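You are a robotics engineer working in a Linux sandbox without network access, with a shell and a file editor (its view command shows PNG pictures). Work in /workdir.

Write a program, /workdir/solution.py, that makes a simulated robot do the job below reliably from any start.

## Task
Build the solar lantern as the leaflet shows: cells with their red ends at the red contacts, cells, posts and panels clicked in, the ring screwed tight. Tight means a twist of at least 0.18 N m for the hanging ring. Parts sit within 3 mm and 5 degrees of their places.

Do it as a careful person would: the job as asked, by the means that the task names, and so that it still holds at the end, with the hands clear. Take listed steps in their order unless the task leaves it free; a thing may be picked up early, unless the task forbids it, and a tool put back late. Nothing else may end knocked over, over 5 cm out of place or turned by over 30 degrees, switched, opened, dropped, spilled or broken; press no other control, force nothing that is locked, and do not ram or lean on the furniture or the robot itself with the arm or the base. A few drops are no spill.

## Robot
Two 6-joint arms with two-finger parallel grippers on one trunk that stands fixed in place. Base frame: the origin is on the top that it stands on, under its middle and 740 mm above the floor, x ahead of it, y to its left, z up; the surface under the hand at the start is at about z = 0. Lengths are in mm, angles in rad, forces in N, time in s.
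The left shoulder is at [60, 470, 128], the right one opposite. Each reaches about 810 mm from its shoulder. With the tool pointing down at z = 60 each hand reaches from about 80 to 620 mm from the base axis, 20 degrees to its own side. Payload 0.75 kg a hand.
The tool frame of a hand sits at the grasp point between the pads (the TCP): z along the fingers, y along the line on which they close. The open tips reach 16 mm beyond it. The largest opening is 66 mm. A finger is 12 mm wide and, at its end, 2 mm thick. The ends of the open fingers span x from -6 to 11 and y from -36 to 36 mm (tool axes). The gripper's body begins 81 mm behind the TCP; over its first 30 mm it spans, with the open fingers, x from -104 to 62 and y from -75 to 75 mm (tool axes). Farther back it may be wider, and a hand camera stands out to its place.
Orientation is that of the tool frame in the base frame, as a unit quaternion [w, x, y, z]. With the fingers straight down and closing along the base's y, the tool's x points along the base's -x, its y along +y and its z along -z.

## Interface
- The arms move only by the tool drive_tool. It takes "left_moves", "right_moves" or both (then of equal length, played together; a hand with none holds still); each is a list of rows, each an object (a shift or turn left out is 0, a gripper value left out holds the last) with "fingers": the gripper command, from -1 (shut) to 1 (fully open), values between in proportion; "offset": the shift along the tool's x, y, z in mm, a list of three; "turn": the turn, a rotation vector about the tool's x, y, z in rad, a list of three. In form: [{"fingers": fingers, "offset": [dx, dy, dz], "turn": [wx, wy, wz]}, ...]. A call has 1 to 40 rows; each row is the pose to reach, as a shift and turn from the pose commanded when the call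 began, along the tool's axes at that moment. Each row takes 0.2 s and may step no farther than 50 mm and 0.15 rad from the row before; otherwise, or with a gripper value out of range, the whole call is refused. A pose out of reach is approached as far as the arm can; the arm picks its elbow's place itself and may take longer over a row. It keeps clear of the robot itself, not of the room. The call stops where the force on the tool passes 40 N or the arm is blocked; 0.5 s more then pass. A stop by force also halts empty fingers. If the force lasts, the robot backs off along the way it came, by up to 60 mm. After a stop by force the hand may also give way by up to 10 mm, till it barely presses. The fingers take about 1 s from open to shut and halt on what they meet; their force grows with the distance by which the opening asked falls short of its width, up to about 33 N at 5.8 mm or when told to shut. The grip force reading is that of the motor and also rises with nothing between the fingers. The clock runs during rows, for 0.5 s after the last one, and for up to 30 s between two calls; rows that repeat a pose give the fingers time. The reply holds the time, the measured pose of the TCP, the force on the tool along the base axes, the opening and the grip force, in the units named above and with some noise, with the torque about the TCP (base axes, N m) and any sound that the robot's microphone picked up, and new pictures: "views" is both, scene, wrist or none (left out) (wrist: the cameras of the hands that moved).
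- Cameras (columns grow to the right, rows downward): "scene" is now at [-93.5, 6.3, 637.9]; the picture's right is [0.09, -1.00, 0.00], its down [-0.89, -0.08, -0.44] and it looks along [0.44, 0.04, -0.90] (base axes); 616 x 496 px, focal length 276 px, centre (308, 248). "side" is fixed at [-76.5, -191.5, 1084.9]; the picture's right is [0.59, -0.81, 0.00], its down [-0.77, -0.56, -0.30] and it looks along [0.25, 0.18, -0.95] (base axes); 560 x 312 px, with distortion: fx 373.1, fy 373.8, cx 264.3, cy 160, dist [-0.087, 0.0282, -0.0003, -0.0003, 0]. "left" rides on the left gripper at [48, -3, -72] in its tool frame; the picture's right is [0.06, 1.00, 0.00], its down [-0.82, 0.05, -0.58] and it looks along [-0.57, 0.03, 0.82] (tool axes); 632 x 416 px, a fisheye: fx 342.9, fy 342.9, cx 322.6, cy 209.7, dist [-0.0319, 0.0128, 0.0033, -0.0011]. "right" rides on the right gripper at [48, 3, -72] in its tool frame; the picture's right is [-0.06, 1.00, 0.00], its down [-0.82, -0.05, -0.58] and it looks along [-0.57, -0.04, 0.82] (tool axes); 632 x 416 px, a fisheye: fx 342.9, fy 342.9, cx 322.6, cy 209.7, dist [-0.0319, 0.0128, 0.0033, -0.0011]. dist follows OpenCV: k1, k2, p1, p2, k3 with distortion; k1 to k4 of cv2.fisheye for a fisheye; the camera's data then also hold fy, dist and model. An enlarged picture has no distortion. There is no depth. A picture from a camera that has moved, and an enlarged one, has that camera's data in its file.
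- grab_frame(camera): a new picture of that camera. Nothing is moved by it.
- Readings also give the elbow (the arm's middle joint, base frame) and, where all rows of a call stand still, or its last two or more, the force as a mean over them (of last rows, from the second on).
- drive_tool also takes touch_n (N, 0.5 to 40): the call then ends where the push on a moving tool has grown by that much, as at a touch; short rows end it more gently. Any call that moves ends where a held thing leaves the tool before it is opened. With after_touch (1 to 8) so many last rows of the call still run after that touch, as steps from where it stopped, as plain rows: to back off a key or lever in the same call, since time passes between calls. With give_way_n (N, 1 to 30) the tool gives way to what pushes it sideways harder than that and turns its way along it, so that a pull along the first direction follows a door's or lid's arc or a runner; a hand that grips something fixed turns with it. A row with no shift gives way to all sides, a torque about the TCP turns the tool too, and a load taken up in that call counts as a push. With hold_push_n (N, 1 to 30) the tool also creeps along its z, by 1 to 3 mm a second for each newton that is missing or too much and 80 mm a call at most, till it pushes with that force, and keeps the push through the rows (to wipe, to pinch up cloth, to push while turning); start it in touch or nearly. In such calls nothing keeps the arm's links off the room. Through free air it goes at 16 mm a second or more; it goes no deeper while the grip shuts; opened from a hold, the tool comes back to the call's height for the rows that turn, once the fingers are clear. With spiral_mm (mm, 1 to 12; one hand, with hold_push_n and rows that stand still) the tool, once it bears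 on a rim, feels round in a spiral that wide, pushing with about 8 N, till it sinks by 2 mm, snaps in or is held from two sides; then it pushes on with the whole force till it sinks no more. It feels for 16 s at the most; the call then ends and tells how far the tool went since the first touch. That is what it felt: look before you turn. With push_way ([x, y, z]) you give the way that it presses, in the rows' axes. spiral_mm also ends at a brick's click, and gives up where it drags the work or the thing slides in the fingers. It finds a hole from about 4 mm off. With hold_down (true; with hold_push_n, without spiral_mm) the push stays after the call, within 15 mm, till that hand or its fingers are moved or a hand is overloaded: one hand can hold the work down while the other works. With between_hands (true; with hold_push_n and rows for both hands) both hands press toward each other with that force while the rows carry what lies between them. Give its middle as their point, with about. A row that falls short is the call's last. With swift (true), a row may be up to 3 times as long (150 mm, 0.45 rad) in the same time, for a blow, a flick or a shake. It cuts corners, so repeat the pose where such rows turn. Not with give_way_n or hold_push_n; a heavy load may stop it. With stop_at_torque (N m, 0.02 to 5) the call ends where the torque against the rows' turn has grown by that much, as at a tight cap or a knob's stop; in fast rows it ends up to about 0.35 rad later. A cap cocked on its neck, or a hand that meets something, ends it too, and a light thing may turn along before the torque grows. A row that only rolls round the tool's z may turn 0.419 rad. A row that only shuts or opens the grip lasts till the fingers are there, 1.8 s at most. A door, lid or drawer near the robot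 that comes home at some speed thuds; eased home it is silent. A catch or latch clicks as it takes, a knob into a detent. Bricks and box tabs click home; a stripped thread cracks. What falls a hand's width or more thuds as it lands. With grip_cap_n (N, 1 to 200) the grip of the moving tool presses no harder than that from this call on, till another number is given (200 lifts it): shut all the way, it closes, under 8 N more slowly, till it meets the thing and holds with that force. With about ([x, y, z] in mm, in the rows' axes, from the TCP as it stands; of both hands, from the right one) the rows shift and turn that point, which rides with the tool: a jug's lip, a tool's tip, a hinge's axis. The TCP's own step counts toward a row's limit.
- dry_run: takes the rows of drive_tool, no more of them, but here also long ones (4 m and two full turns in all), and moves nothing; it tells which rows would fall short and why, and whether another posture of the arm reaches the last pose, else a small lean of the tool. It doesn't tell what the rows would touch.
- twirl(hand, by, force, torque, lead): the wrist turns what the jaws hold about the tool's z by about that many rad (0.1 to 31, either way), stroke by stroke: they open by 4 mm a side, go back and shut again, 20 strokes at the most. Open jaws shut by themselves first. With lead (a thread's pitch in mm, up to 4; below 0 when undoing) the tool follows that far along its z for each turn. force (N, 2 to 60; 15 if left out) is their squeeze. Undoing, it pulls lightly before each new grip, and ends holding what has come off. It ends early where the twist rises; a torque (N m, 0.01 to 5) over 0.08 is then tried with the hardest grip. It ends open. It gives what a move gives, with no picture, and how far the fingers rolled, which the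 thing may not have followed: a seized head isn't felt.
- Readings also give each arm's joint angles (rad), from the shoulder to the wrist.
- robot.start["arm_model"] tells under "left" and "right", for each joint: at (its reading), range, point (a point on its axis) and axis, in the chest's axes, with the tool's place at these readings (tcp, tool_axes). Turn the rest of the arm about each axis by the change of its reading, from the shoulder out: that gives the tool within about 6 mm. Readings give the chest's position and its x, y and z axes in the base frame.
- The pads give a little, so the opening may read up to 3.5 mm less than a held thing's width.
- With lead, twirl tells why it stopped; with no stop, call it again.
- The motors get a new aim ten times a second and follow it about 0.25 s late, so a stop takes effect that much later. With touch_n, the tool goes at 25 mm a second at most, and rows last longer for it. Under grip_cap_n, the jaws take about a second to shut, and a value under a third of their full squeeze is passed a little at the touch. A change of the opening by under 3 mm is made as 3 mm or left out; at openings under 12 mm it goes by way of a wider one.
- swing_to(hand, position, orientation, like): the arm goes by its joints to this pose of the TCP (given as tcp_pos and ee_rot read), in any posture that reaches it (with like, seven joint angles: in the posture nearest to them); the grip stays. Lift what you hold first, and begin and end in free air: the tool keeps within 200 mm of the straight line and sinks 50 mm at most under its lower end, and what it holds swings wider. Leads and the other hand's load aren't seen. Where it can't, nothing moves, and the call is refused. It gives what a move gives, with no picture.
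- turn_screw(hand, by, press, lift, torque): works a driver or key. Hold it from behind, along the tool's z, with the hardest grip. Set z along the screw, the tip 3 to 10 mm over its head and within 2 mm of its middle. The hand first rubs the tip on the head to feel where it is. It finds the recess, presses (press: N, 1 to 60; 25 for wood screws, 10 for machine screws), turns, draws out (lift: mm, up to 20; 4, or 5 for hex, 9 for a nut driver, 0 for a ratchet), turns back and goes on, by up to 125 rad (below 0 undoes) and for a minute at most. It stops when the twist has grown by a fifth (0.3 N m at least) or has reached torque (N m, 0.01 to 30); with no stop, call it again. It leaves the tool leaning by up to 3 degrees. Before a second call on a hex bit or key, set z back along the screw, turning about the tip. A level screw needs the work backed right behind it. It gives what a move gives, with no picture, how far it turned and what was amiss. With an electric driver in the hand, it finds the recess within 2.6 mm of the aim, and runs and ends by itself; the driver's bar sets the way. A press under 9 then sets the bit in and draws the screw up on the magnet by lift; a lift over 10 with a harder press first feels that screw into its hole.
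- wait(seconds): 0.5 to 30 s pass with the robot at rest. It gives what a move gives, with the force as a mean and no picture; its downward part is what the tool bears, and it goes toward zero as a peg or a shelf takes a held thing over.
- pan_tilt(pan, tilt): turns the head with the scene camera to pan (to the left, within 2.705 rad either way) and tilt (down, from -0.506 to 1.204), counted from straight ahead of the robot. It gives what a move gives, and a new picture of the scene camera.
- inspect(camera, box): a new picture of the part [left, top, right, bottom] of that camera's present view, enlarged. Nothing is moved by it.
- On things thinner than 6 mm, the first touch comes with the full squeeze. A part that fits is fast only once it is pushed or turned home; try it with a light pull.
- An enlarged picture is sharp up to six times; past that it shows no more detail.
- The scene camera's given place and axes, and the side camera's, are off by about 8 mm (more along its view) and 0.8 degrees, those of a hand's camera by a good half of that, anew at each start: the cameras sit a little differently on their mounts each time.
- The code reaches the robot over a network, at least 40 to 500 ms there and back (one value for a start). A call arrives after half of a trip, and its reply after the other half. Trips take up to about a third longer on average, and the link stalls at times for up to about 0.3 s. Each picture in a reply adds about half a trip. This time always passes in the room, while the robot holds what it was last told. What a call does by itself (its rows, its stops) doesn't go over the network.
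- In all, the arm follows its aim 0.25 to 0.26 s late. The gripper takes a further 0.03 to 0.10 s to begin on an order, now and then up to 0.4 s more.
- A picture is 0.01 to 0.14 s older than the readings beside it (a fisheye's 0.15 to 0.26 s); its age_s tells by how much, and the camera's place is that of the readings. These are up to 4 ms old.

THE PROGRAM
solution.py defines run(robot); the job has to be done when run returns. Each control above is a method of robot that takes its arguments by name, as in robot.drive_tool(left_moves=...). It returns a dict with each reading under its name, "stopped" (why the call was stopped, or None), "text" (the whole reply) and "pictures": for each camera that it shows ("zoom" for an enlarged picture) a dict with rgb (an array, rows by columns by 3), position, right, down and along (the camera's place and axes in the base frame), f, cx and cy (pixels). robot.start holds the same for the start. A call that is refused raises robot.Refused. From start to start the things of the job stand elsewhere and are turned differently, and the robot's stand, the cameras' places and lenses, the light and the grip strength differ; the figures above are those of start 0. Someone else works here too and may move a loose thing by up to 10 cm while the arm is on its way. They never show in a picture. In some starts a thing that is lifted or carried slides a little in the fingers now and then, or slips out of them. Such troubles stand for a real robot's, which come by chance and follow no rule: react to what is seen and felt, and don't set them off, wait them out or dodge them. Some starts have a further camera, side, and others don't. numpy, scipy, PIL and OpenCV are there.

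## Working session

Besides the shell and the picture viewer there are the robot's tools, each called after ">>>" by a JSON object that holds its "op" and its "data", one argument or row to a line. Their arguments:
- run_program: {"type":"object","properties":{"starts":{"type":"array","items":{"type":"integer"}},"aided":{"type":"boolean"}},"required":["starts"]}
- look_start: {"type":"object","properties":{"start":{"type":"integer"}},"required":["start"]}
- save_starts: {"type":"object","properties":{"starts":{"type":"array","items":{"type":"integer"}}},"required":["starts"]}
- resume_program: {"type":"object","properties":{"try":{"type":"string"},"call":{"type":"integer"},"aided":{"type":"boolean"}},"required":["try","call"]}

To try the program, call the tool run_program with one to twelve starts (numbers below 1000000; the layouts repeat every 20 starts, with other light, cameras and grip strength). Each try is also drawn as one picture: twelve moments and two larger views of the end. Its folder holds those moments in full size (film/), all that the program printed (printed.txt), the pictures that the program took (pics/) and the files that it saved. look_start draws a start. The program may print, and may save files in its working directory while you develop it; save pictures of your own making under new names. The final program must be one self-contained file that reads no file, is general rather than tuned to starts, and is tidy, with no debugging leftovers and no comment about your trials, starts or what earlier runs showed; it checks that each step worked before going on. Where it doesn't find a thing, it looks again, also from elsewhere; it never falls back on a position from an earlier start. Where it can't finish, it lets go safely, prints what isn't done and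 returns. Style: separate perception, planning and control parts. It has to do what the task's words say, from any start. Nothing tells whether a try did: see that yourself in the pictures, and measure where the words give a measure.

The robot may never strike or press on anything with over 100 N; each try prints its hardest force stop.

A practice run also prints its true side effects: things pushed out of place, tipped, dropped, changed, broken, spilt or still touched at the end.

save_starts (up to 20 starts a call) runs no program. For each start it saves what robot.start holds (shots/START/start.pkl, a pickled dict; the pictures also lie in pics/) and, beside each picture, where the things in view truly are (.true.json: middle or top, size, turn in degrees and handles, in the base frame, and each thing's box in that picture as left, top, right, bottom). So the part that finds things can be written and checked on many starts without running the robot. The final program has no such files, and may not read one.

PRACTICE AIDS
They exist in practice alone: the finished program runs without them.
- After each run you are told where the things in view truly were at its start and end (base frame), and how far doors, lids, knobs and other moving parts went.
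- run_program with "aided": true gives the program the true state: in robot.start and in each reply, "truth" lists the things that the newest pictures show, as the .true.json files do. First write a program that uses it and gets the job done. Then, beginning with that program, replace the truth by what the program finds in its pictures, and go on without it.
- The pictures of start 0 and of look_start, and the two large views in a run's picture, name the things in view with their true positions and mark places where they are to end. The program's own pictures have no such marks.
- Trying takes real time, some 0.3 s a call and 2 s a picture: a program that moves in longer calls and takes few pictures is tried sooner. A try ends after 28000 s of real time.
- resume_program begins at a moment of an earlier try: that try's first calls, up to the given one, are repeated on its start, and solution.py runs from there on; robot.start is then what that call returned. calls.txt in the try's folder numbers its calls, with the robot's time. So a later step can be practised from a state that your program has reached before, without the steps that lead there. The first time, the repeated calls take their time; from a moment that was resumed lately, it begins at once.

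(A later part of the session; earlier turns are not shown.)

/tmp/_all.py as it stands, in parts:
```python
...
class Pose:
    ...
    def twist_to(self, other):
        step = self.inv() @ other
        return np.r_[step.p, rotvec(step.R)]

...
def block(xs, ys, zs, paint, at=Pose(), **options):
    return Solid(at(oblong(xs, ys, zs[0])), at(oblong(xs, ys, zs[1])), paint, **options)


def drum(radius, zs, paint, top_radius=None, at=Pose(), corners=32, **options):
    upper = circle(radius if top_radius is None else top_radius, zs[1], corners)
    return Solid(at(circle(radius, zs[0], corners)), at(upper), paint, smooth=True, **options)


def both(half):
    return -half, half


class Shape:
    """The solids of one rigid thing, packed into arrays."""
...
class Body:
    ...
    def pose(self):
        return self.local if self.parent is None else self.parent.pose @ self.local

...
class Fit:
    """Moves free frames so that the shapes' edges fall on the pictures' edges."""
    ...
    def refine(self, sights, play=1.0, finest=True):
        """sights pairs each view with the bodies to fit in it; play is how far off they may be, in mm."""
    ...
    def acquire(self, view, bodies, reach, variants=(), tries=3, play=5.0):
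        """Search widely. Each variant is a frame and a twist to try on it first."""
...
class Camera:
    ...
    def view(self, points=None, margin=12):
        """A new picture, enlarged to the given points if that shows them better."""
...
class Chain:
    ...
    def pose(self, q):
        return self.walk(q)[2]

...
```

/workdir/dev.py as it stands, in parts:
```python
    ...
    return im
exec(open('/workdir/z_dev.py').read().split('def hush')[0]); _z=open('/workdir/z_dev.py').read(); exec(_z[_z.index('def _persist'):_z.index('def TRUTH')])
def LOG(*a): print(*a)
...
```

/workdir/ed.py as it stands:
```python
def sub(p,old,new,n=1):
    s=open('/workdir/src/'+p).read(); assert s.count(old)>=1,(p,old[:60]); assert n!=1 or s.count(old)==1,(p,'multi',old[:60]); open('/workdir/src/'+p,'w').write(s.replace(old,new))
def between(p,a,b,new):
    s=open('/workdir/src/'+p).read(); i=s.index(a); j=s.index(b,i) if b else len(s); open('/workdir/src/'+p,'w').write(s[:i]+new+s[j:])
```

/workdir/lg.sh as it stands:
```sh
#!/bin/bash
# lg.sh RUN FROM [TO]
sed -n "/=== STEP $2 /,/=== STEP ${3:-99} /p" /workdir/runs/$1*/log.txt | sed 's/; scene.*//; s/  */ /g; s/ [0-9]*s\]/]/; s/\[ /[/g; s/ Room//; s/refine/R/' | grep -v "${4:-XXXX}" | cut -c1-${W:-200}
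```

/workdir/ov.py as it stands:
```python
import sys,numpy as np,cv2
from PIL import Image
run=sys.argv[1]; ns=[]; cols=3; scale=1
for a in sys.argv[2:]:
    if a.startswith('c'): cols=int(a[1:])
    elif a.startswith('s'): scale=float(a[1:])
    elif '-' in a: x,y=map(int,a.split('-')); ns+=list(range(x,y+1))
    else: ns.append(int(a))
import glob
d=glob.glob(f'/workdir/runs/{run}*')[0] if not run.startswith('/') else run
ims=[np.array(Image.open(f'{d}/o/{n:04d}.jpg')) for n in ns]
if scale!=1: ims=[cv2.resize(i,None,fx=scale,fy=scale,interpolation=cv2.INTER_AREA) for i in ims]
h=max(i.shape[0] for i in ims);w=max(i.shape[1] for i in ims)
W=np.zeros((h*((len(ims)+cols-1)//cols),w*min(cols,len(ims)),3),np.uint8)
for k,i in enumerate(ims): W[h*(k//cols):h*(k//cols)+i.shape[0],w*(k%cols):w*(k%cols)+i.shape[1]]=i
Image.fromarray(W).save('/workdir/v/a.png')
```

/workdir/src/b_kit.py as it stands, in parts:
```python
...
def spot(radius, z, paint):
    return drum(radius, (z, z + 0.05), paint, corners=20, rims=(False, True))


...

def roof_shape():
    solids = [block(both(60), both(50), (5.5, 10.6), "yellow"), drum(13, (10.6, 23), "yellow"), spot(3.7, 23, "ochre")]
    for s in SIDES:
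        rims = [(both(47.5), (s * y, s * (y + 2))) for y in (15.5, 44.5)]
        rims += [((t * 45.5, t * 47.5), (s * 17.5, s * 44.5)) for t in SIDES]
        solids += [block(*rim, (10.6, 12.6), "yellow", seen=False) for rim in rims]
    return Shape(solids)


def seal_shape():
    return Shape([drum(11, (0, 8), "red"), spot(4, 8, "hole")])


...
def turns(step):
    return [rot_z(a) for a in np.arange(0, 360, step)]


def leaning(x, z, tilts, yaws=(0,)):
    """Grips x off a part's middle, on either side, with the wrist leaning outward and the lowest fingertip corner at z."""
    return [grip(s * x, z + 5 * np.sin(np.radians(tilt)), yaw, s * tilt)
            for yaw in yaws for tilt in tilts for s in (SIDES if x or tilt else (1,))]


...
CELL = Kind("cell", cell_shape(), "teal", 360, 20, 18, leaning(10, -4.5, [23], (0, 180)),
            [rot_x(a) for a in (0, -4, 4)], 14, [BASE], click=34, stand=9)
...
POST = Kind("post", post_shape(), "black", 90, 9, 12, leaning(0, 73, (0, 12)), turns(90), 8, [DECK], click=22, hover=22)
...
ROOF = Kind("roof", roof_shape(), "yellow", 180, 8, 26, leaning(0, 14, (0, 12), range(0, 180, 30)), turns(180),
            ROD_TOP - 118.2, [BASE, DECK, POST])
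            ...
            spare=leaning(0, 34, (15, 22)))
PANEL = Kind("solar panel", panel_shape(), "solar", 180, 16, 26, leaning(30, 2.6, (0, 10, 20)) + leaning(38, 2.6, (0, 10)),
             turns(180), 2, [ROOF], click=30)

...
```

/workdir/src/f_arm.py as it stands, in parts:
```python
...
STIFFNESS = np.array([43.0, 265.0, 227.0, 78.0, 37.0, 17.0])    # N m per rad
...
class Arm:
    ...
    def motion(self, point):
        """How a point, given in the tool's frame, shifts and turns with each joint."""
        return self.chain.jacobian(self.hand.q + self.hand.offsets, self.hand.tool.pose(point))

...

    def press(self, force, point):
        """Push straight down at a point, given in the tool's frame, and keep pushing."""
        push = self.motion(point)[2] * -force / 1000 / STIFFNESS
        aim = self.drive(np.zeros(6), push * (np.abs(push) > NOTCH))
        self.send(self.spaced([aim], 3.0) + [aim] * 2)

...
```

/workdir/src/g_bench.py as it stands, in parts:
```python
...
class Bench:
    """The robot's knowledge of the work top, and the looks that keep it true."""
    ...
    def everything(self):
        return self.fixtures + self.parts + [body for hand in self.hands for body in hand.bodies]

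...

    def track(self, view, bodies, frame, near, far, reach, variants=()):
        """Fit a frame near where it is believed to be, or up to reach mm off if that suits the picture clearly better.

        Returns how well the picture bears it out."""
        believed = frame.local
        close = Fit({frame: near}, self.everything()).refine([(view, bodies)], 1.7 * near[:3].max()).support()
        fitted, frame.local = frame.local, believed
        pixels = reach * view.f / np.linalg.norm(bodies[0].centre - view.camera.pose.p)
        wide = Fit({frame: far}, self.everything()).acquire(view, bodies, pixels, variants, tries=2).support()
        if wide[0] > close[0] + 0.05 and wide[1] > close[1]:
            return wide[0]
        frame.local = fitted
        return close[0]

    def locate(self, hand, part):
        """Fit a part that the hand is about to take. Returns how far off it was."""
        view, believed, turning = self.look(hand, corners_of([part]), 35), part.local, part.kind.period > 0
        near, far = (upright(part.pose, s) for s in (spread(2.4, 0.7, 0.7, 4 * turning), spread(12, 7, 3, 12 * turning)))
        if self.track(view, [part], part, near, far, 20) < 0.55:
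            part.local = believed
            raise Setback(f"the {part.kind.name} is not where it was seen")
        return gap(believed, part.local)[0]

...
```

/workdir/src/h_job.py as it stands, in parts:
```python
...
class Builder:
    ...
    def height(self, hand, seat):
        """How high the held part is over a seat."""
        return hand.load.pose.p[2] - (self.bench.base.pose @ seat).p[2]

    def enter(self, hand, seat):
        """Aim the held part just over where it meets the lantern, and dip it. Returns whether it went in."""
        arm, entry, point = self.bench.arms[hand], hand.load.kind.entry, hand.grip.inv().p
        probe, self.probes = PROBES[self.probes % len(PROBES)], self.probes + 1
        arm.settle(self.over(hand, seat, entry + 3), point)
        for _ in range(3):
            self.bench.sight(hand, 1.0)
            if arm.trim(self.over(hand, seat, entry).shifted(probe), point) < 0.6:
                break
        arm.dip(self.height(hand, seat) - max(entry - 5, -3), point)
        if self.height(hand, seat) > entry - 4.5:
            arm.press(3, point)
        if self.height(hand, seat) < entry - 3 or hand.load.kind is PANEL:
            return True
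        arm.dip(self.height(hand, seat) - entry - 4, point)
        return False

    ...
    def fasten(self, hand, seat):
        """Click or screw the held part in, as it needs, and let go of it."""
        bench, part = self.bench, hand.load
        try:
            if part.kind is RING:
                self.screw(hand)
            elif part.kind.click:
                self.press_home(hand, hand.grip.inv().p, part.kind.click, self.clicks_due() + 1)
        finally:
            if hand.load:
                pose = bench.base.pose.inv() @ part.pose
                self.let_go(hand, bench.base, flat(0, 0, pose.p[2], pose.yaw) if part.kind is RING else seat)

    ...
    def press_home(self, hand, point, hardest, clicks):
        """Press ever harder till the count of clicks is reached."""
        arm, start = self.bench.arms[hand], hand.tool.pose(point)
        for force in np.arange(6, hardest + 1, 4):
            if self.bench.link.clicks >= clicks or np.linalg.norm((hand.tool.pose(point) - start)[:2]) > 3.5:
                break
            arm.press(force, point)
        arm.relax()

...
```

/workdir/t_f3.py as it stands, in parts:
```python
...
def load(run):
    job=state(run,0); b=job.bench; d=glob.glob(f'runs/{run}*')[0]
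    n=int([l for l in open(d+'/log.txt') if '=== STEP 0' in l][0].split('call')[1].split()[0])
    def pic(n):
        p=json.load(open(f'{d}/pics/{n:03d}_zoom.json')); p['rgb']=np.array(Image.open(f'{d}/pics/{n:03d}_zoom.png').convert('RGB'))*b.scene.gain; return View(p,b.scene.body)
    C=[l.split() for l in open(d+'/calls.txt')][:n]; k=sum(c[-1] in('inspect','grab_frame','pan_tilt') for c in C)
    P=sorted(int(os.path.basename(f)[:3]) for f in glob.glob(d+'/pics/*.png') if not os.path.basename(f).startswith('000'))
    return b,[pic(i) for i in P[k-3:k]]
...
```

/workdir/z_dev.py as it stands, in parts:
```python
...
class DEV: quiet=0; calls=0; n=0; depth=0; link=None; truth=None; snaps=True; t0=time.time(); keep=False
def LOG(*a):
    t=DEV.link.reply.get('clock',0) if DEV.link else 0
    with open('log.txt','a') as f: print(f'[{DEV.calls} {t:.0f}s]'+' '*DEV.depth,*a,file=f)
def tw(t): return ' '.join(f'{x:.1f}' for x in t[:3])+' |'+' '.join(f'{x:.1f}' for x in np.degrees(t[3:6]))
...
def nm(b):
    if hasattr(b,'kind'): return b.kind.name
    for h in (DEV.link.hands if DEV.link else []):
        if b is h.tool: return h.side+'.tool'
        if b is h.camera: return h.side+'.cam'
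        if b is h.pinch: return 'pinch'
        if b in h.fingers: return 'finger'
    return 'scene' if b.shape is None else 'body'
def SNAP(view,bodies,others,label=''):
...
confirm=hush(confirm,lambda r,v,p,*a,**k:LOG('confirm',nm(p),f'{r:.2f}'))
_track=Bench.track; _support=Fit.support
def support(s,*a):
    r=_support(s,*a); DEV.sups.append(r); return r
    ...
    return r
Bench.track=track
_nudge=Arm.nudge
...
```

```bash
cd /workdir && W=190 ./lg.sh 028_start0 16 99 'withdraw\|recover\|XX\|install\|fetch\|> take\|> grasp\|> check\|> locate\|confirm' | head -130
```

```text
[1645] === STEP 16 call 1645 real 1381 setbacks 0
[1647] < travel (340.0,423.0,240.0 y170.5 l180.0) miss [1.85 0.31 1.75][-0.13 -0.16 -0.21] F[7. -1.7 3.9] w32.9
[1648] < travel (17.7,-227.9,80.3 y-90.2 l176.4) miss [-0.75 0.28 -0.85][-0.17 0.15 0.02] F[1. 3.8 1.3] w32.8
[1651] track solar panel [1] close 0.63/184 wide 0.62/184 -0.1 -2.6 1.0 |-1.5 -0.5 -0.0
[1651] < locate 2.81 
[1653] < slide (17.5,-227.8,56.6 y-90.3 l177.5) miss [-0.68 -0. 0.53][-0.05 -0.09 0.03] F[-2.1 0.5 2.9] w37.8
[1654] < slide (18.3,-228.2,36.6 y-90.3 l177.5) miss [0.03 0.67 0.04][-0.15 0.02 0.23] F[-1.2 0.4 2.1] w37.8
[1655] ! grasp the grip missed the solar panel
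[1655] ! take the grip missed the solar panel
[1655] === STEP 16r1 call 1655
[1657] < slide (17.6,-226.6,66.6 y-90.0 l177.6) miss [-0.96 0.04 -0.5 ][-0.12 0.04 0.02] F[0.1 0. -5.2] w6.0
[1658] < travel (340.0,-423.0,240.0 y-170.5 l180.0) miss [0.59 -0.8 1.01][0.01 -0.16 0.19] F[0.2 1.4 -4.5] w6.0
[1658] > find_lantern
[1659] track deck [2] close 0.82/486 wide 0.82/486 0.2 0.5 -0.2 |0.1 -0.0 -0.2
[1659] > survey
[1662] found 0 of 0 [3, 4, 5] 
[1662] === STEP 16 call 1662 real 1399 setbacks 1
[1663] < travel (16.6,-227.2,81.5 y-90.3 l177.5) miss [-0.29 -0.66 -0.91][0.08 0.08 0. ] F[1.4 3.3 2.3] w6.0
[1666] track solar panel [6] close 0.55/163 wide 0.57/173 0.7 0.4 2.1 |-0.7 1.9 -0.0
[1666] ! locate the solar panel is not where it was seen
[1666] ! grasp the solar panel is not where it was seen
[1666] ! take the solar panel is not where it was seen
[1666] === STEP 16r2 call 1666
[1667] < travel (340.0,-423.0,240.0 y-170.5 l180.0) miss [0.7 -0.19 1.1 ][0.03 -0.28 0.08] F[-0.3 0.8 -3.8] w65.7
[1667] > find_lantern
[1668] track deck [7] close 0.82/490 wide 0.82/489 0.0 0.1 -0.1 |0.0 -0.0 -0.0
[1668] > survey
[1671] found 0 of 0 [8, 9, 10] 
[1671] === STEP 16 call 1671 real 1411 setbacks 2
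[1672] < travel (16.6,-227.2,81.5 y-90.3 l177.5) miss [0. 0.03 -0.71][0.08 0.09 0.12] F[1. 2.5 2.6] w65.7
[1675] track solar panel [11] close 0.56/167 wide 0.57/175 0.7 0.1 2.4 |-0.7 2.1 0.0
[1675] < locate 2.45 
[1677] < slide (18.1,-229.8,57.6 y-90.2 l178.5) miss [-0.94 -0.07 -0.08][-0.15 0.1 0.06] F[-1.1 0.7 3.4] w37.7
[1678] < slide (18.6,-229.6,37.6 y-90.2 l178.5) miss [-0.64 0.49 0.05][0.13 0.16 0.08] F[-1.5 0.9 2.8] w37.7
[1679] ! grasp the grip missed the solar panel
[1679] ! take the grip missed the solar panel
[1679] === STEP 16r3 call 1679
[1681] < slide (17.5,-230.1,67.0 y-90.2 l178.6) miss [-0.16 -0.95 -0.89][-0.02 -0.13 -0.05] F[1. -0.1 -4.7] w6.0
[1682] < travel (340.0,-423.0,240.0 y-170.5 l180.0) miss [0.61 0.21 0.2 ][0.02 -0.22 0.25] F[1. 1.8 -3.3] w6.0
[1682] > find_lantern
[1683] track deck [12] close 0.81/489 wide 0.81/488 0.0 0.0 -0.1 |-0.0 -0.0 -0.0
[1683] > survey
[1686] found 1 of 1 [13, 14, 15] solar panel(28.7,-193.9,16.4 y-90.2 l3.7)
[1686] === STEP 16 call 1686 real 1429 setbacks 3
[1687] < travel (24.6,-228.5,80.6 y-90.2 l176.3) miss [0.28 -0.07 -0.17][-0.14 0.12 -0.2 ] F[0.3 2.8 3.2] w6.0
[1690] track solar panel [16] close 0.95/276 wide 0.79/233 -0.5 0.6 -0.3 |-1.7 0.6 0.2
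[1690] < locate 0.82 
[1692] < slide (28.0,-229.0,55.0 y-90.0 l178.1) miss [-0.65 -0.07 0.56][0.04 -0.17 0.02] F[-1.1 1.3 4. ] w37.7
[1693] < slide (28.6,-229.2,35.0 y-90.0 l178.1) miss [-0.71 0.47 -0.03][-0.05 -0.06 0.11] F[-0.7 -0.4 3.2] w37.7
[1695] < slide (28.0,-228.7,59.6 y-89.8 l178.0) miss [0.71 -1.44 -0.91][-0.11 -0.07 0.08] F[1.6 0.3 -4.2] w24.8
[1697] track solar panel [17] close 0.98/294 wide 0.98/294 -0.3 -0.1 0.4 |-1.6 -0.3 0.4
[1697] > insert right (0.0,31.0,128.8 y0.0 l0.0)
[1698] < travel (234.6,-7.2,160.3 y-74.5 l178.1) miss [1.94 -1.46 -0.8 ][0.03 0.14 -0.19] F[4.5 12.5 1.9] w24.8 load(1.9,32.6,140.0 y-0.2 l0.1)
[1700] track solar panel [18] close 0.81/244 wide 0.82/245 0.2 -0.0 -0.6 |-0.2 1.1 -0.1
[1703] R [19, 20] roof 0.82/544, solar panel 0.90/338 ; base -0.4 -0.5 -0.6 |0.0 -0.1 0.3
[1703] > enter right (0.0,31.0,128.8 y0.0 l0.0)
[1704] < slide (234.5,-6.2,152.9 y-74.3 l177.6) miss [-0.53 -0.49 -1.64][0.1 -0.28 -0.01] F[1.6 4.3 2.6] w24.8 load(0.3,30.5,132.2 y-0.0 l0.3)
[1705] < slide (234.5,-6.2,152.9 y-74.3 l177.6) miss [-0.43 -0.42 0.4 ][0.01 0.17 -0.06] F[-4.7 -11.6 -3.9] w24.8 load(0.3,30.5,134.2 y-0.1 l0.2)
[1708] R [21, 22] roof 0.79/526, solar panel 0.91/119 ; base 0.2 -0.3 -0.6 |0.1 -0.1 0.1
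[1708] < trim (234.1,-6.4,149.9 y-74.2 l177.6) 0.00 point miss [0.07 -0.08 3.54] F[-4. -10.2 -3.1] w24.8 load(0.1,31.1,134.3 y-0.0 l0.2)
[1709] < dip 8.54 F[-2.2 -6.6 3.1] w24.8 load(-0.2,31.6,130.7 y-0.0 l0.4)
[1710] < press 3 F[0.9 2.9 7.5] w24.8 load(-0.1,31.6,130.5 y-0.0 l0.5)
[1710] < enter True 
[1710] > lower right (0.0,31.0,128.8 y0.0 l0.0)
[1711] < slide (234.1,-6.4,144.9 y-74.2 l177.6) miss [0.42 -0.15 4.84][0.51 -0.2 0.04] F[3.6 10.9 5.1] w24.8 load(0.1,31.4,130.9 y0.0 l0.6)
[1714] R [23, 24] roof 0.78/569, solar panel 0.85/112 ; base 0.2 0.3 -0.3 |0.0 -0.1 0.1
[1715] < relax F[-1. -1.2 -3.5] w24.8 load(0.4,30.8,130.7 y-0.1 l0.5)
[1715] < lower True 
[1715] < insert (0.0,31.0,128.8 y0.0 l0.0) 
[1715] > fasten right (0.0,31.0,128.8 y0.0 l0.0)
[1715] > press_home right 30 7
[1716] < press int64 F[1.3 2.1 8.1] w24.8 load(0.6,31.0,130.2 y-0.1 l0.5)
[1717] < press int64 F[0.7 3.6 10.7] w24.8 load(0.8,30.8,129.6 y-0.1 l0.5)
[1718] < press int64 F[3.6 11.6 20. ] w24.8 load(1.1,30.6,129.1 y0.1 l0.6)
[1719] < press int64 F[2.5 11.9 23. ] w24.8 load(1.4,30.6,129.3 y0.2 l0.6)
[1720] < press int64 F[2. 7.8 23.5] w25.0 load(2.4,30.5,128.8 y0.3 l0.7)
[1721] < press int64 F[0.8 6. 28.1] w25.0 load(4.3,30.1,128.2 y0.4 l1.1)
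[1722] CALL drive_tool None ['heard: pop']
[1722] < relax F[-0.2 2.1 0.5] w25.0 load(3.4,30.0,129.4 y0.4 l0.9)
[1722] > let_go right base (0.0,31.0,128.8 y0.0 l0.0)
[1723] CALL drive_tool None ['heard: snap']
[1724] < slide (232.2,-9.9,189.2 y-73.7 l176.8) miss [0.14 -0.27 -0.33][0.21 -0.08 0.15] F[-3.7 -10.7 -3.9] w28.9
[1725] > secure solar panel
[1725] > push solar panel
[1727] < travel (228.1,29.9,170.3 y-63.9 l168.0) miss [0.84 -1.23 0.01][-0.08 -0.12 0.21] F[-5.6 -15.8 -5. ] w0.0
[1728] < slide (228.1,29.9,155.3 y-63.9 l168.0) miss [-0.41 -1.56 1.17][-0.23 0.22 0.11] F[4.2 10.5 0.7] w0.0
[1729] < slide (228.1,29.9,155.3 y-63.9 l168.0) miss [0.8 -0.25 0.91][0.1 -0.34 0.01] F[-5. -13.4 -2.8] w0.0
[1730] < slide (228.1,29.9,148.3 y-63.9 l168.0) miss [0.23 -0.79 4.39][0.44 -0.28 0.2 ] F[8.4 16.2 6.2] w0.0
[1730] > press_home right 30 7
[1731] < press int64 F[-3.4 -8.4 7.3] w0.0
[1732] < press int64 F[3.8 8.5 19. ] w0.0
[1733] < press int64 F[-2.3 -7.9 16.3] w0.0
[1734] CALL drive_tool None ['heard: snap']
[1734] < press int64 F[-0.6 -1.4 20.7] w0.0
[1735] < relax F[-3.3 -7.6 -3.6] w0.0
[1736] < slide (228.2,28.2,176.4 y-63.8 l168.2) miss [0.02 -0. 0.1 ][0.24 -0.05 0.05] F[-5.6 -12.2 -3.2] w0.0
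[1736] clicks 7
[1736] TRUE base (194.0,19.0,0.0 y-75.0 l0.0) solar panel [0. 32.] z130.0 y0 t0
[1736] === STEP 17 call 1736 real 1526 setbacks 0
[1737] < travel (18.2,-259.0,79.9 y-90.5 l170.2) miss [-1.05 0.01 0.69][-0.34 0.08 -0.05] F[0.5 0.8 3.8] w0.0
[1740] track solar panel [25] close 1.00/294 wide 1.00/294 -0.3 0.2 -0.8 |-0.5 -0.6 -0.2
[1740] < locate 0.87 
[1742] < slide (20.3,-262.3,54.1 y-90.7 l169.8) miss [-0.41 0.17 -0.27][-0.36 -0.09 0.03] F[-1.4 0.2 2.5] w38.0
[1743] < slide (21.2,-265.8,34.4 y-90.7 l169.8) miss [-0.28 0.65 -0.53][0.02 0.02 -0.04] F[-1. 0.8 2.6] w38.0
[1745] < slide (21.0,-265.3,58.5 y-90.7 l169.7) miss [-0.58 1.97 1.35][-0.36 0.03 0.11] F[-1.7 -0.3 -5.5] w25.0
[1747] track solar panel [26] close 0.99/231 wide 1.00/232 -0.5 -0.1 -0.3 |-1.2 0.2 -0.6
[1747] > insert right (0.0,-31.0,128.8 y0.0 l0.0)
[1748] < travel (177.7,-29.7,159.7 y105.0 l170.2) miss [-0.11 0.28 1.13][-0.07 0.15 -0.34] F[-4.2 -8.8 -3.4] w24.8 load(-0.3,-30.8,141.9 y179.7 l0.2)
[1750] track solar panel [27] close 0.76/176 wide 0.73/173 0.1 -0.0 -0.2 |-0.6 -0.0 -0.1
[1753] R [28, 29] roof 0.83/434, solar panel 0.81/364 ; base 2.6 -0.5 -0.4 |0.1 0.1 -0.1
[1753] > enter right (0.0,-31.0,128.8 y180.0 l0.0)
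[1754] < slide (177.9,-33.0,152.0 y104.9 l169.5) miss [0.42 -0.78 0.08][0.15 0.17 0.04] F[3.3 9.1 2.5] w24.8 load(0.8,-30.9,134.0 y-180.0 l0.2)
[1757] R [30, 31] roof 0.81/439, solar panel 1.00/197 ; base 0.2 0.1 -0.4 |0.1 -0.0 0.0
[1767] < trim (178.0,-33.0,149.0 y104.9 l169.6) 1.63 point miss [0.6 -0.3 4.58] F[-0.8 -4.6 -1.9] w24.8 load(0.5,-30.5,135.4 y-180.0 l0.5)
[1770] R [32, 33] roof 0.82/439, solar panel 0.99/197 ; base -0.2 -0.2 -0.6 |0.1 0.0 0.0
[1771] < trim (177.7,-32.9,148.8 y104.9 l169.5) 1.14 point miss [-0.21 -0.09 5.11] F[-0.3 -2.7 -0.4] w24.8 load(0.0,-31.2,135.9 y180.0 l0.6)
[1774] R [34, 35] roof 0.82/442, solar panel 0.99/195 ; base 0.1 0.1 -0.7 |0.1 0.1 -0.0
[1780] < trim (177.9,-33.2,148.6 y104.9 l169.4) 0.71 point miss [-0.35 -0.4 5.5 ] F[0.2 -2.2 -0.5] w24.8 load(0.3,-31.4,136.3 y-180.0 l0.3)
[1781] < dip 10.50 F[-2. -7.3 5.1] w24.8 load(-0.0,-30.9,130.4 y-180.0 l0.7)
[1782] < press 3 F[-0.6 -0.4 6.1] w24.8 load(0.0,-30.9,130.4 y-180.0 l0.8)
[1782] < enter True 
[1782] > lower right (0.0,-31.0,128.8 y180.0 l0.0)
[1783] < slide (177.9,-33.2,143.6 y104.9 l169.4) miss [0.3 0.52 4.73][0.46 0.03 0.01] F[3.1 6.3 4.1] w24.8 load(-0.6,-30.6,130.9 y-180.0 l0.5)
[1786] R [36, 37] roof 0.81/439, solar panel 0.96/188 ; base 0.0 -0.0 -0.9 |0.1 0.2 -0.0
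[1787] < relax F[-2.4 -6.2 -3.1] w24.8 load(-0.4,-31.0,131.4 y-179.9 l0.3)
[1787] < lower True 
[1787] < insert (0.0,-31.0,128.8 y180.0 l0.0) 
[1787] > fasten right (0.0,-31.0,128.8 y180.0 l0.0)
[1787] > press_home right 30 8
[1788] < press int64 F[-1.3 -0.7 8.8] w24.8 load(0.1,-30.9,130.7 y180.0 l0.1)
```

```bash
cd /workdir && W=190 ./lg.sh 028_start0 17 99 'withdraw\|recover\|XX\|install\|fetch\|> take\|> grasp\|> check\|> locate\|confirm' | tail -42 | cut -c1-600; python3 ov.py 028_start0 1 6 16 19 20 23 c3 s0.7
```

```text
[1782] > lower right (0.0,-31.0,128.8 y180.0 l0.0)
[1783] < slide (177.9,-33.2,143.6 y104.9 l169.4) miss [0.3 0.52 4.73][0.46 0.03 0.01] F[3.1 6.3 4.1] w24.8 load(-0.6,-30.6,130.9 y-180.0 l0.5)
[1786] R [36, 37] roof 0.81/439, solar panel 0.96/188 ; base 0.0 -0.0 -0.9 |0.1 0.2 -0.0
[1787] < relax F[-2.4 -6.2 -3.1] w24.8 load(-0.4,-31.0,131.4 y-179.9 l0.3)
[1787] < lower True 
[1787] < insert (0.0,-31.0,128.8 y180.0 l0.0) 
[1787] > fasten right (0.0,-31.0,128.8 y180.0 l0.0)
[1787] > press_home right 30 8
[1788] < press int64 F[-1.3 -0.7 8.8] w24.8 load(0.1,-30.9,130.7 y180.0 l0.1)
[1789] < press int64 F[-0.5 1.2 12. ] w24.8 load(0.4,-31.2,130.4 y-179.9 l0.2)
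[1790] < press int64 F[0.1 3.3 16. ] w24.8 load(0.5,-31.3,130.2 y-179.9 l0.2)
[1791] < press int64 F[1.7 5.2 19.4] w24.8 load(1.8,-31.8,129.4 y-179.8 l0.6)
[1792] < press int64 F[3.4 9.5 25.7] w24.8 load(2.7,-32.2,129.0 y-179.8 l0.8)
[1793] < press int64 F[1.2 3.1 28.8] w24.8 load(6.1,-32.4,128.7 y-179.7 l1.6)
[1794] < relax F[-0.5 0.9 -1.5] w24.8 load(3.1,-32.4,129.8 y-179.7 l1.0)
[1794] > let_go right base (0.0,-31.0,128.8 y180.0 l0.0)
[1796] < slide (179.4,-43.7,188.2 y105.3 l170.7) miss [0.49 0.81 1.13][0.46 -0.14 -0.01] F[-0.6 0.2 -3.7] w28.9
[1797] > secure solar panel
[1797] > push solar panel
[1800] < travel (162.7,7.5,169.6 y-57.2 l168.0) miss [-0.44 1.15 0.96][0.11 0.1 0. ] F[-2.6 -10.5 -3.1] w0.0
[1801] < slide (162.7,7.5,154.6 y-57.2 l168.0) miss [0.73 1.14 0.91][0.57 -0.33 -0.17] F[0.3 -0.1 2.2] w0.0
[1802] < slide (162.7,7.5,154.6 y-57.2 l168.0) miss [-0.45 0.71 -0.64][0.19 0.08 0.02] F[-1.8 -7.8 -2.6] w0.0
[1803] < slide (162.7,7.5,147.6 y-57.2 l168.0) miss [0.18 2.83 3.95][0.82 -0.04 0.04] F[0.5 4.7 11. ] w0.0
[1803] > press_home right 30 8
[1804] < press int64 F[0.1 0.1 10.2] w0.0
[1805] < press int64 F[-1. -1.5 11.8] w0.0
[1806] < press int64 F[1.1 6.5 19. ] w0.0
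[1807] < press int64 F[1.1 8.3 22. ] w0.0
[1808] < press int64 F[1.1 5.7 23.9] w0.0
[1809] CALL drive_tool None ['heard: snap']
[1809] < press int64 F[0.2 5.7 25.7] w0.0
[1810] < relax F[-0.2 4.5 1.9] w0.0
[1811] < slide (162.9,9.6,175.9 y-57.0 l167.2) miss [-0.04 0.4 0.41][0.07 0.03 0.04] F[0.2 0.2 -4.5] w0.0
[1811] clicks 8
[1811] TRUE base (193.0,16.0,0.0 y-74.0 l0.0) solar panel [-0. 32.] z130.0 y1 t0
[1811] > finish
[1811] > put_away left
[1811] > put_away right
[1813] < slide (157.9,5.6,206.9 y-56.9 l167.1) miss [0.75 0.25 1.5 ][0.38 -0.07 -0.24] F[0.2 2. -3.6] w6.0
[1814] < travel (340.0,-423.0,240.0 y-170.5 l180.0) miss [0.98 -0.6 -0.01][0.08 0.08 0.08] F[6.7 1.4 2.9] w6.0
[1815] TRUE base (193.0,16.0,0.0 y-74.0 l0.0) lantern base [0. 0.] z0.0 y0 t0; lantern deck [0. 1.] z24.0 y0 t0; led column [0. 1.] z52.0 y136 t0; mirror cone [0. 1.] z108.0 y153 t0; wide fr
[1815] end call 1815 real 1661
```

View /workdir/v/a.png

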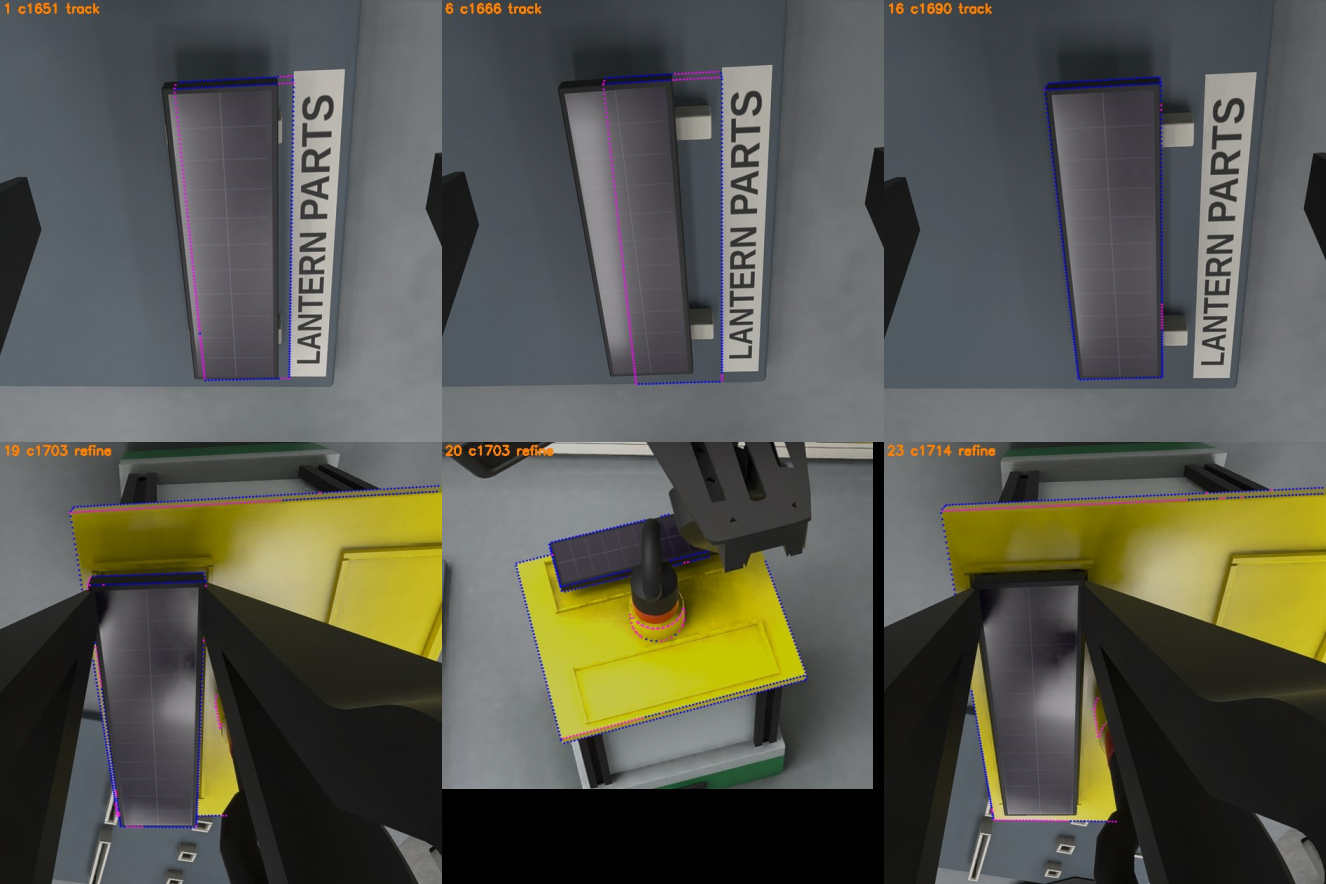

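```bash
cd /workdir && python3 - <<'EOF'
from ed import *
between('g_bench.py','    def track(','    def locate(','''    def track(self, view, bodies, frame, near, far, reach, variants=()):
        """Fit a frame near where it is believed to be, or up to reach mm off if that suits the picture clearly better.

        Returns how well the picture bears it out."""
        believed, others = frame.local, self.everything()
        scale = view.f / np.linalg.norm(bodies[0].centre - view.camera.pose.p)
        best = Fit({frame: near}, others).refine([(view, bodies)], 1.7 * near[:3].max()).support()
        fitted, frame.local = frame.local, believed
        for deviations, search in ((far, (reach * scale, variants, 2)), (near, (6 * scale, (), 2, 1.2))):
            if best[0] < 0.93:
                other = Fit({frame: deviations}, others).acquire(view, bodies, *search).support()
                if other[0] > best[0] + 0.05 and other[1] > best[1]:
                    best, fitted = other, frame.local
            frame.local = fitted
        return best[0]

''')
between('b_kit.py','def roof_shape','def seal_shape','''def roof_shape():
    return Shape([block(both(60), both(50), (5.5, 10.6), "yellow"), drum(13, (10.6, 23), "yellow"), spot(3.7, 23, "ochre")])


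''')
sub('b_kit.py','leaning(30, 2.6, (0, 10, 20)) + leaning(38, 2.6, (0, 10))','leaning(30, 1, (0, 10, 20)) + leaning(38, 1, (0, 10))')
sub('b_kit.py','turns(180), 2, [ROOF], click=30)','turns(180), 2, [ROOF], click=34)')
sub('f_arm.py','''    def press(self, force, point):
        """Push straight down at a point, given in the tool's frame, and keep pushing."""
        push = self.motion(point)[2] * -force / 1000 / STIFFNESS
''','''    def press(self, force, point, sideways=(0, 0)):
        """Push down at a point, given in the tool's frame, and keep pushing."""
        push = np.r_[sideways, -force] @ self.motion(point)[:3] / 1000 / STIFFNESS
''')
sub('h_job.py','''            if self.bench.link.clicks >= clicks or np.linalg.norm((hand.tool.pose(point) - start)[:2]) > 3.5:
                break
            arm.press(force, point)
''','''            drift = (hand.tool.pose(point) - start)[:2]
            if self.bench.link.clicks >= clicks or np.linalg.norm(drift) > 4:
                break
            arm.press(force, point, -1.5 * drift)
''')
sub('h_job.py','''            elif part.kind.click:
''','''            elif part.kind in (CELL, POST):
''')
sub('h_job.py','''        if self.height(hand, seat) > entry - 4.5:
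            arm.press(3, point)
        if self.height(hand, seat) < entry - 3 or hand.load.kind is PANEL:
            return True
''','''        if hand.load.kind is PANEL:
            return True
        if self.height(hand, seat) > entry - 4.5:
            arm.press(3, point)
        if self.height(hand, seat) < entry - 3:
            return True
''')
s=open('z_dev.py').read()
i=s.index("_track=Bench.track"); j=s.index("Bench.track=track")
s=s[:i]+'''_track=Bench.track; _acq=Fit.acquire; _ref=Fit.refine
def acq(s,*a,**k):
    r=_acq(s,*a,**k); DEV.sups.append(r.support()); return r
def ref(s,*a,**k):
    r=_ref(s,*a,**k)
    if not DEV.sups: DEV.sups.append(r.support())
    return r
DEV.sups=[]; Fit.acquire=acq; Fit.refine=ref
def track(s,view,bodies,frame,*a,**k):
    before=frame.local; DEV.sups=[]; DEV.quiet+=1
    try: r=_track(s,view,bodies,frame,*a,**k)
    finally: DEV.quiet-=1
    LOG('track',nm(bodies[0]),[SNAP(view,bodies,s.everything(),'track')],' '.join(f'{c[0]:.2f}/{c[1]:.0f}' for c in DEV.sups),'WIDE' if r!=DEV.sups[0][0] else '',tw(before.twist_to(frame.local)))
    return r
'''+s[j:]
open('z_dev.py','w').write(s)
EOF
python3 build.py z_dev.py x_job.py 026_start0:16
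```

```text
/workdir/runs/026_start0 ['[1645 2536s] === STEP 16 call 1645 real 1858 setbacks 0\n', '[1659 2562s] === STEP 16 call 1659 real 1873 setbacks 1\n', '[1660 2562s] === STEP 16 call 1660 real 1878 setbacks 2\n', '[1673 2599s] === STEP 16 call 1673 real 1902 setbacks 3\n', '[1682 2622s] === STEP 16 call 1682 real 1919 setbacks 4\n', '[1691 2645s] === STEP 16 call 1691 real 1936 setbacks 5\n', '[1700 2668s] === STEP 16 call 1700 real 1952 setbacks 6\n', '[1709 2691s] === STEP 16 call 1709 real 1969 setbacks 7\n', '[1715 2714s] end call 1715 real 1979\n']
2330 lines
```

>>> {"op": "resume_program", "data": {
  "try": "026_start0",
  "call": 1645,
  "aided": true
}}

```text
start 0: the program ran to its end; ended at 2731 s after 111 calls; force stops 0; side effects: none; picture: runs/029_start0/film.png
truly, at the start (base frame, mm): lantern base middle [192.0, -27.0, 80.0], turned -71.0 degrees; lantern deck middle [105.0, -210.0, 22.0], turned -90.0 degrees; led column middle [255.0, -330.0, 36.0], turned -90.0 degrees; mirror cone middle [195.0, -330.0, 15.0], turned -90.0 degrees; wide frosted pane middle [213.0, 332.0, 50.0], turned -89.0 degrees; narrow frosted pane middle [214.0, 222.0, 50.0], turned -89.0 degrees; wide frosted pane middle [273.0, 333.0, 50.0], turned -89.0 degrees; narrow frosted pane middle [274.0, 223.0, 50.0], turned -89.0 degrees; lantern roof middle [230.0, -210.0, 20.0], turned -90.0 degrees; red seal middle [130.0, -330.0, 12.0], turned -90.0 degrees; lantern cell middle [52.0, 330.0, 20.0], turned -89.0 degrees; lantern cell middle [53.0, 220.0, 20.0], turned -89.0 degrees; corner post middle [131.0, 351.0, 55.0], turned -89.0 degrees; corner post middle [132.0, 301.0, 55.0], turned -89.0 degrees; corner post middle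 [133.0, 251.0, 55.0], turned -89.0 degrees; corner post middle [133.0, 201.0, 55.0], turned -89.0 degrees
truly, at the end (base frame, mm): lantern base middle [194.0, 21.0, 80.0], turned -75.0 degrees; lantern deck middle [195.0, 21.0, 38.0], turned -75.0 degrees; narrow frosted pane middle [207.0, -23.0, 81.0], turned -166.0 degrees; wide frosted pane middle [160.0, 12.0, 81.0], turned -76.0 degrees; lantern roof middle [195.0, 21.0, 130.0], turned -75.0 degrees; red seal middle [195.0, 22.0, 146.0], turned -50.0 degrees; corner post middle [149.0, 57.0, 78.0], turned -76.0 degrees; corner post middle [172.0, -32.0, 78.0], turned -75.0 degrees; corner post middle [242.0, -14.0, 78.0], turned -75.0 degrees; hanging ring middle [195.0, 21.0, 175.0], turned 180.0 degrees; solar panel middle [225.0, 29.0, 132.0], turned -74.0 degrees; solar panel middle [165.0, 13.0, 132.0], turned 105.0 degrees; lantern frame board middle [157.0, 277.0, 12.0], turned -89.0 degrees; lantern parts board middle [140.0, -250.0, 8.0], turned -90.0 degrees
done 18 unheard 0
```

```bash
cd /workdir && ls && wc -l src/*.py
```

```text
base0.py
build.py
dev.py
ds
ed.py
jl.py
lg.sh
mont.py
off.py
old
ov.py
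pics
runs
shots
solution.py
src
start0
t_a.py
t_cal.py
t_dim.py
t_f2.py
t_f3.py
t_find.py
t_finger.py
t_grip.py
t_j.py
t_l.py
t_leaf.py
t_mod.py
t_plan.py
t_route.py
t_tip.py
t_why.py
v
x_cal.py
x_job.py
x_t.py
x_tiles.py
z_dev.py
   220 src/a_geom.py
   206 src/b_kit.py
   328 src/c_track.py
   230 src/d_find.py
   404 src/e_kin.py
   204 src/f_arm.py
   226 src/g_bench.py
   341 src/h_job.py
  2159 total
```

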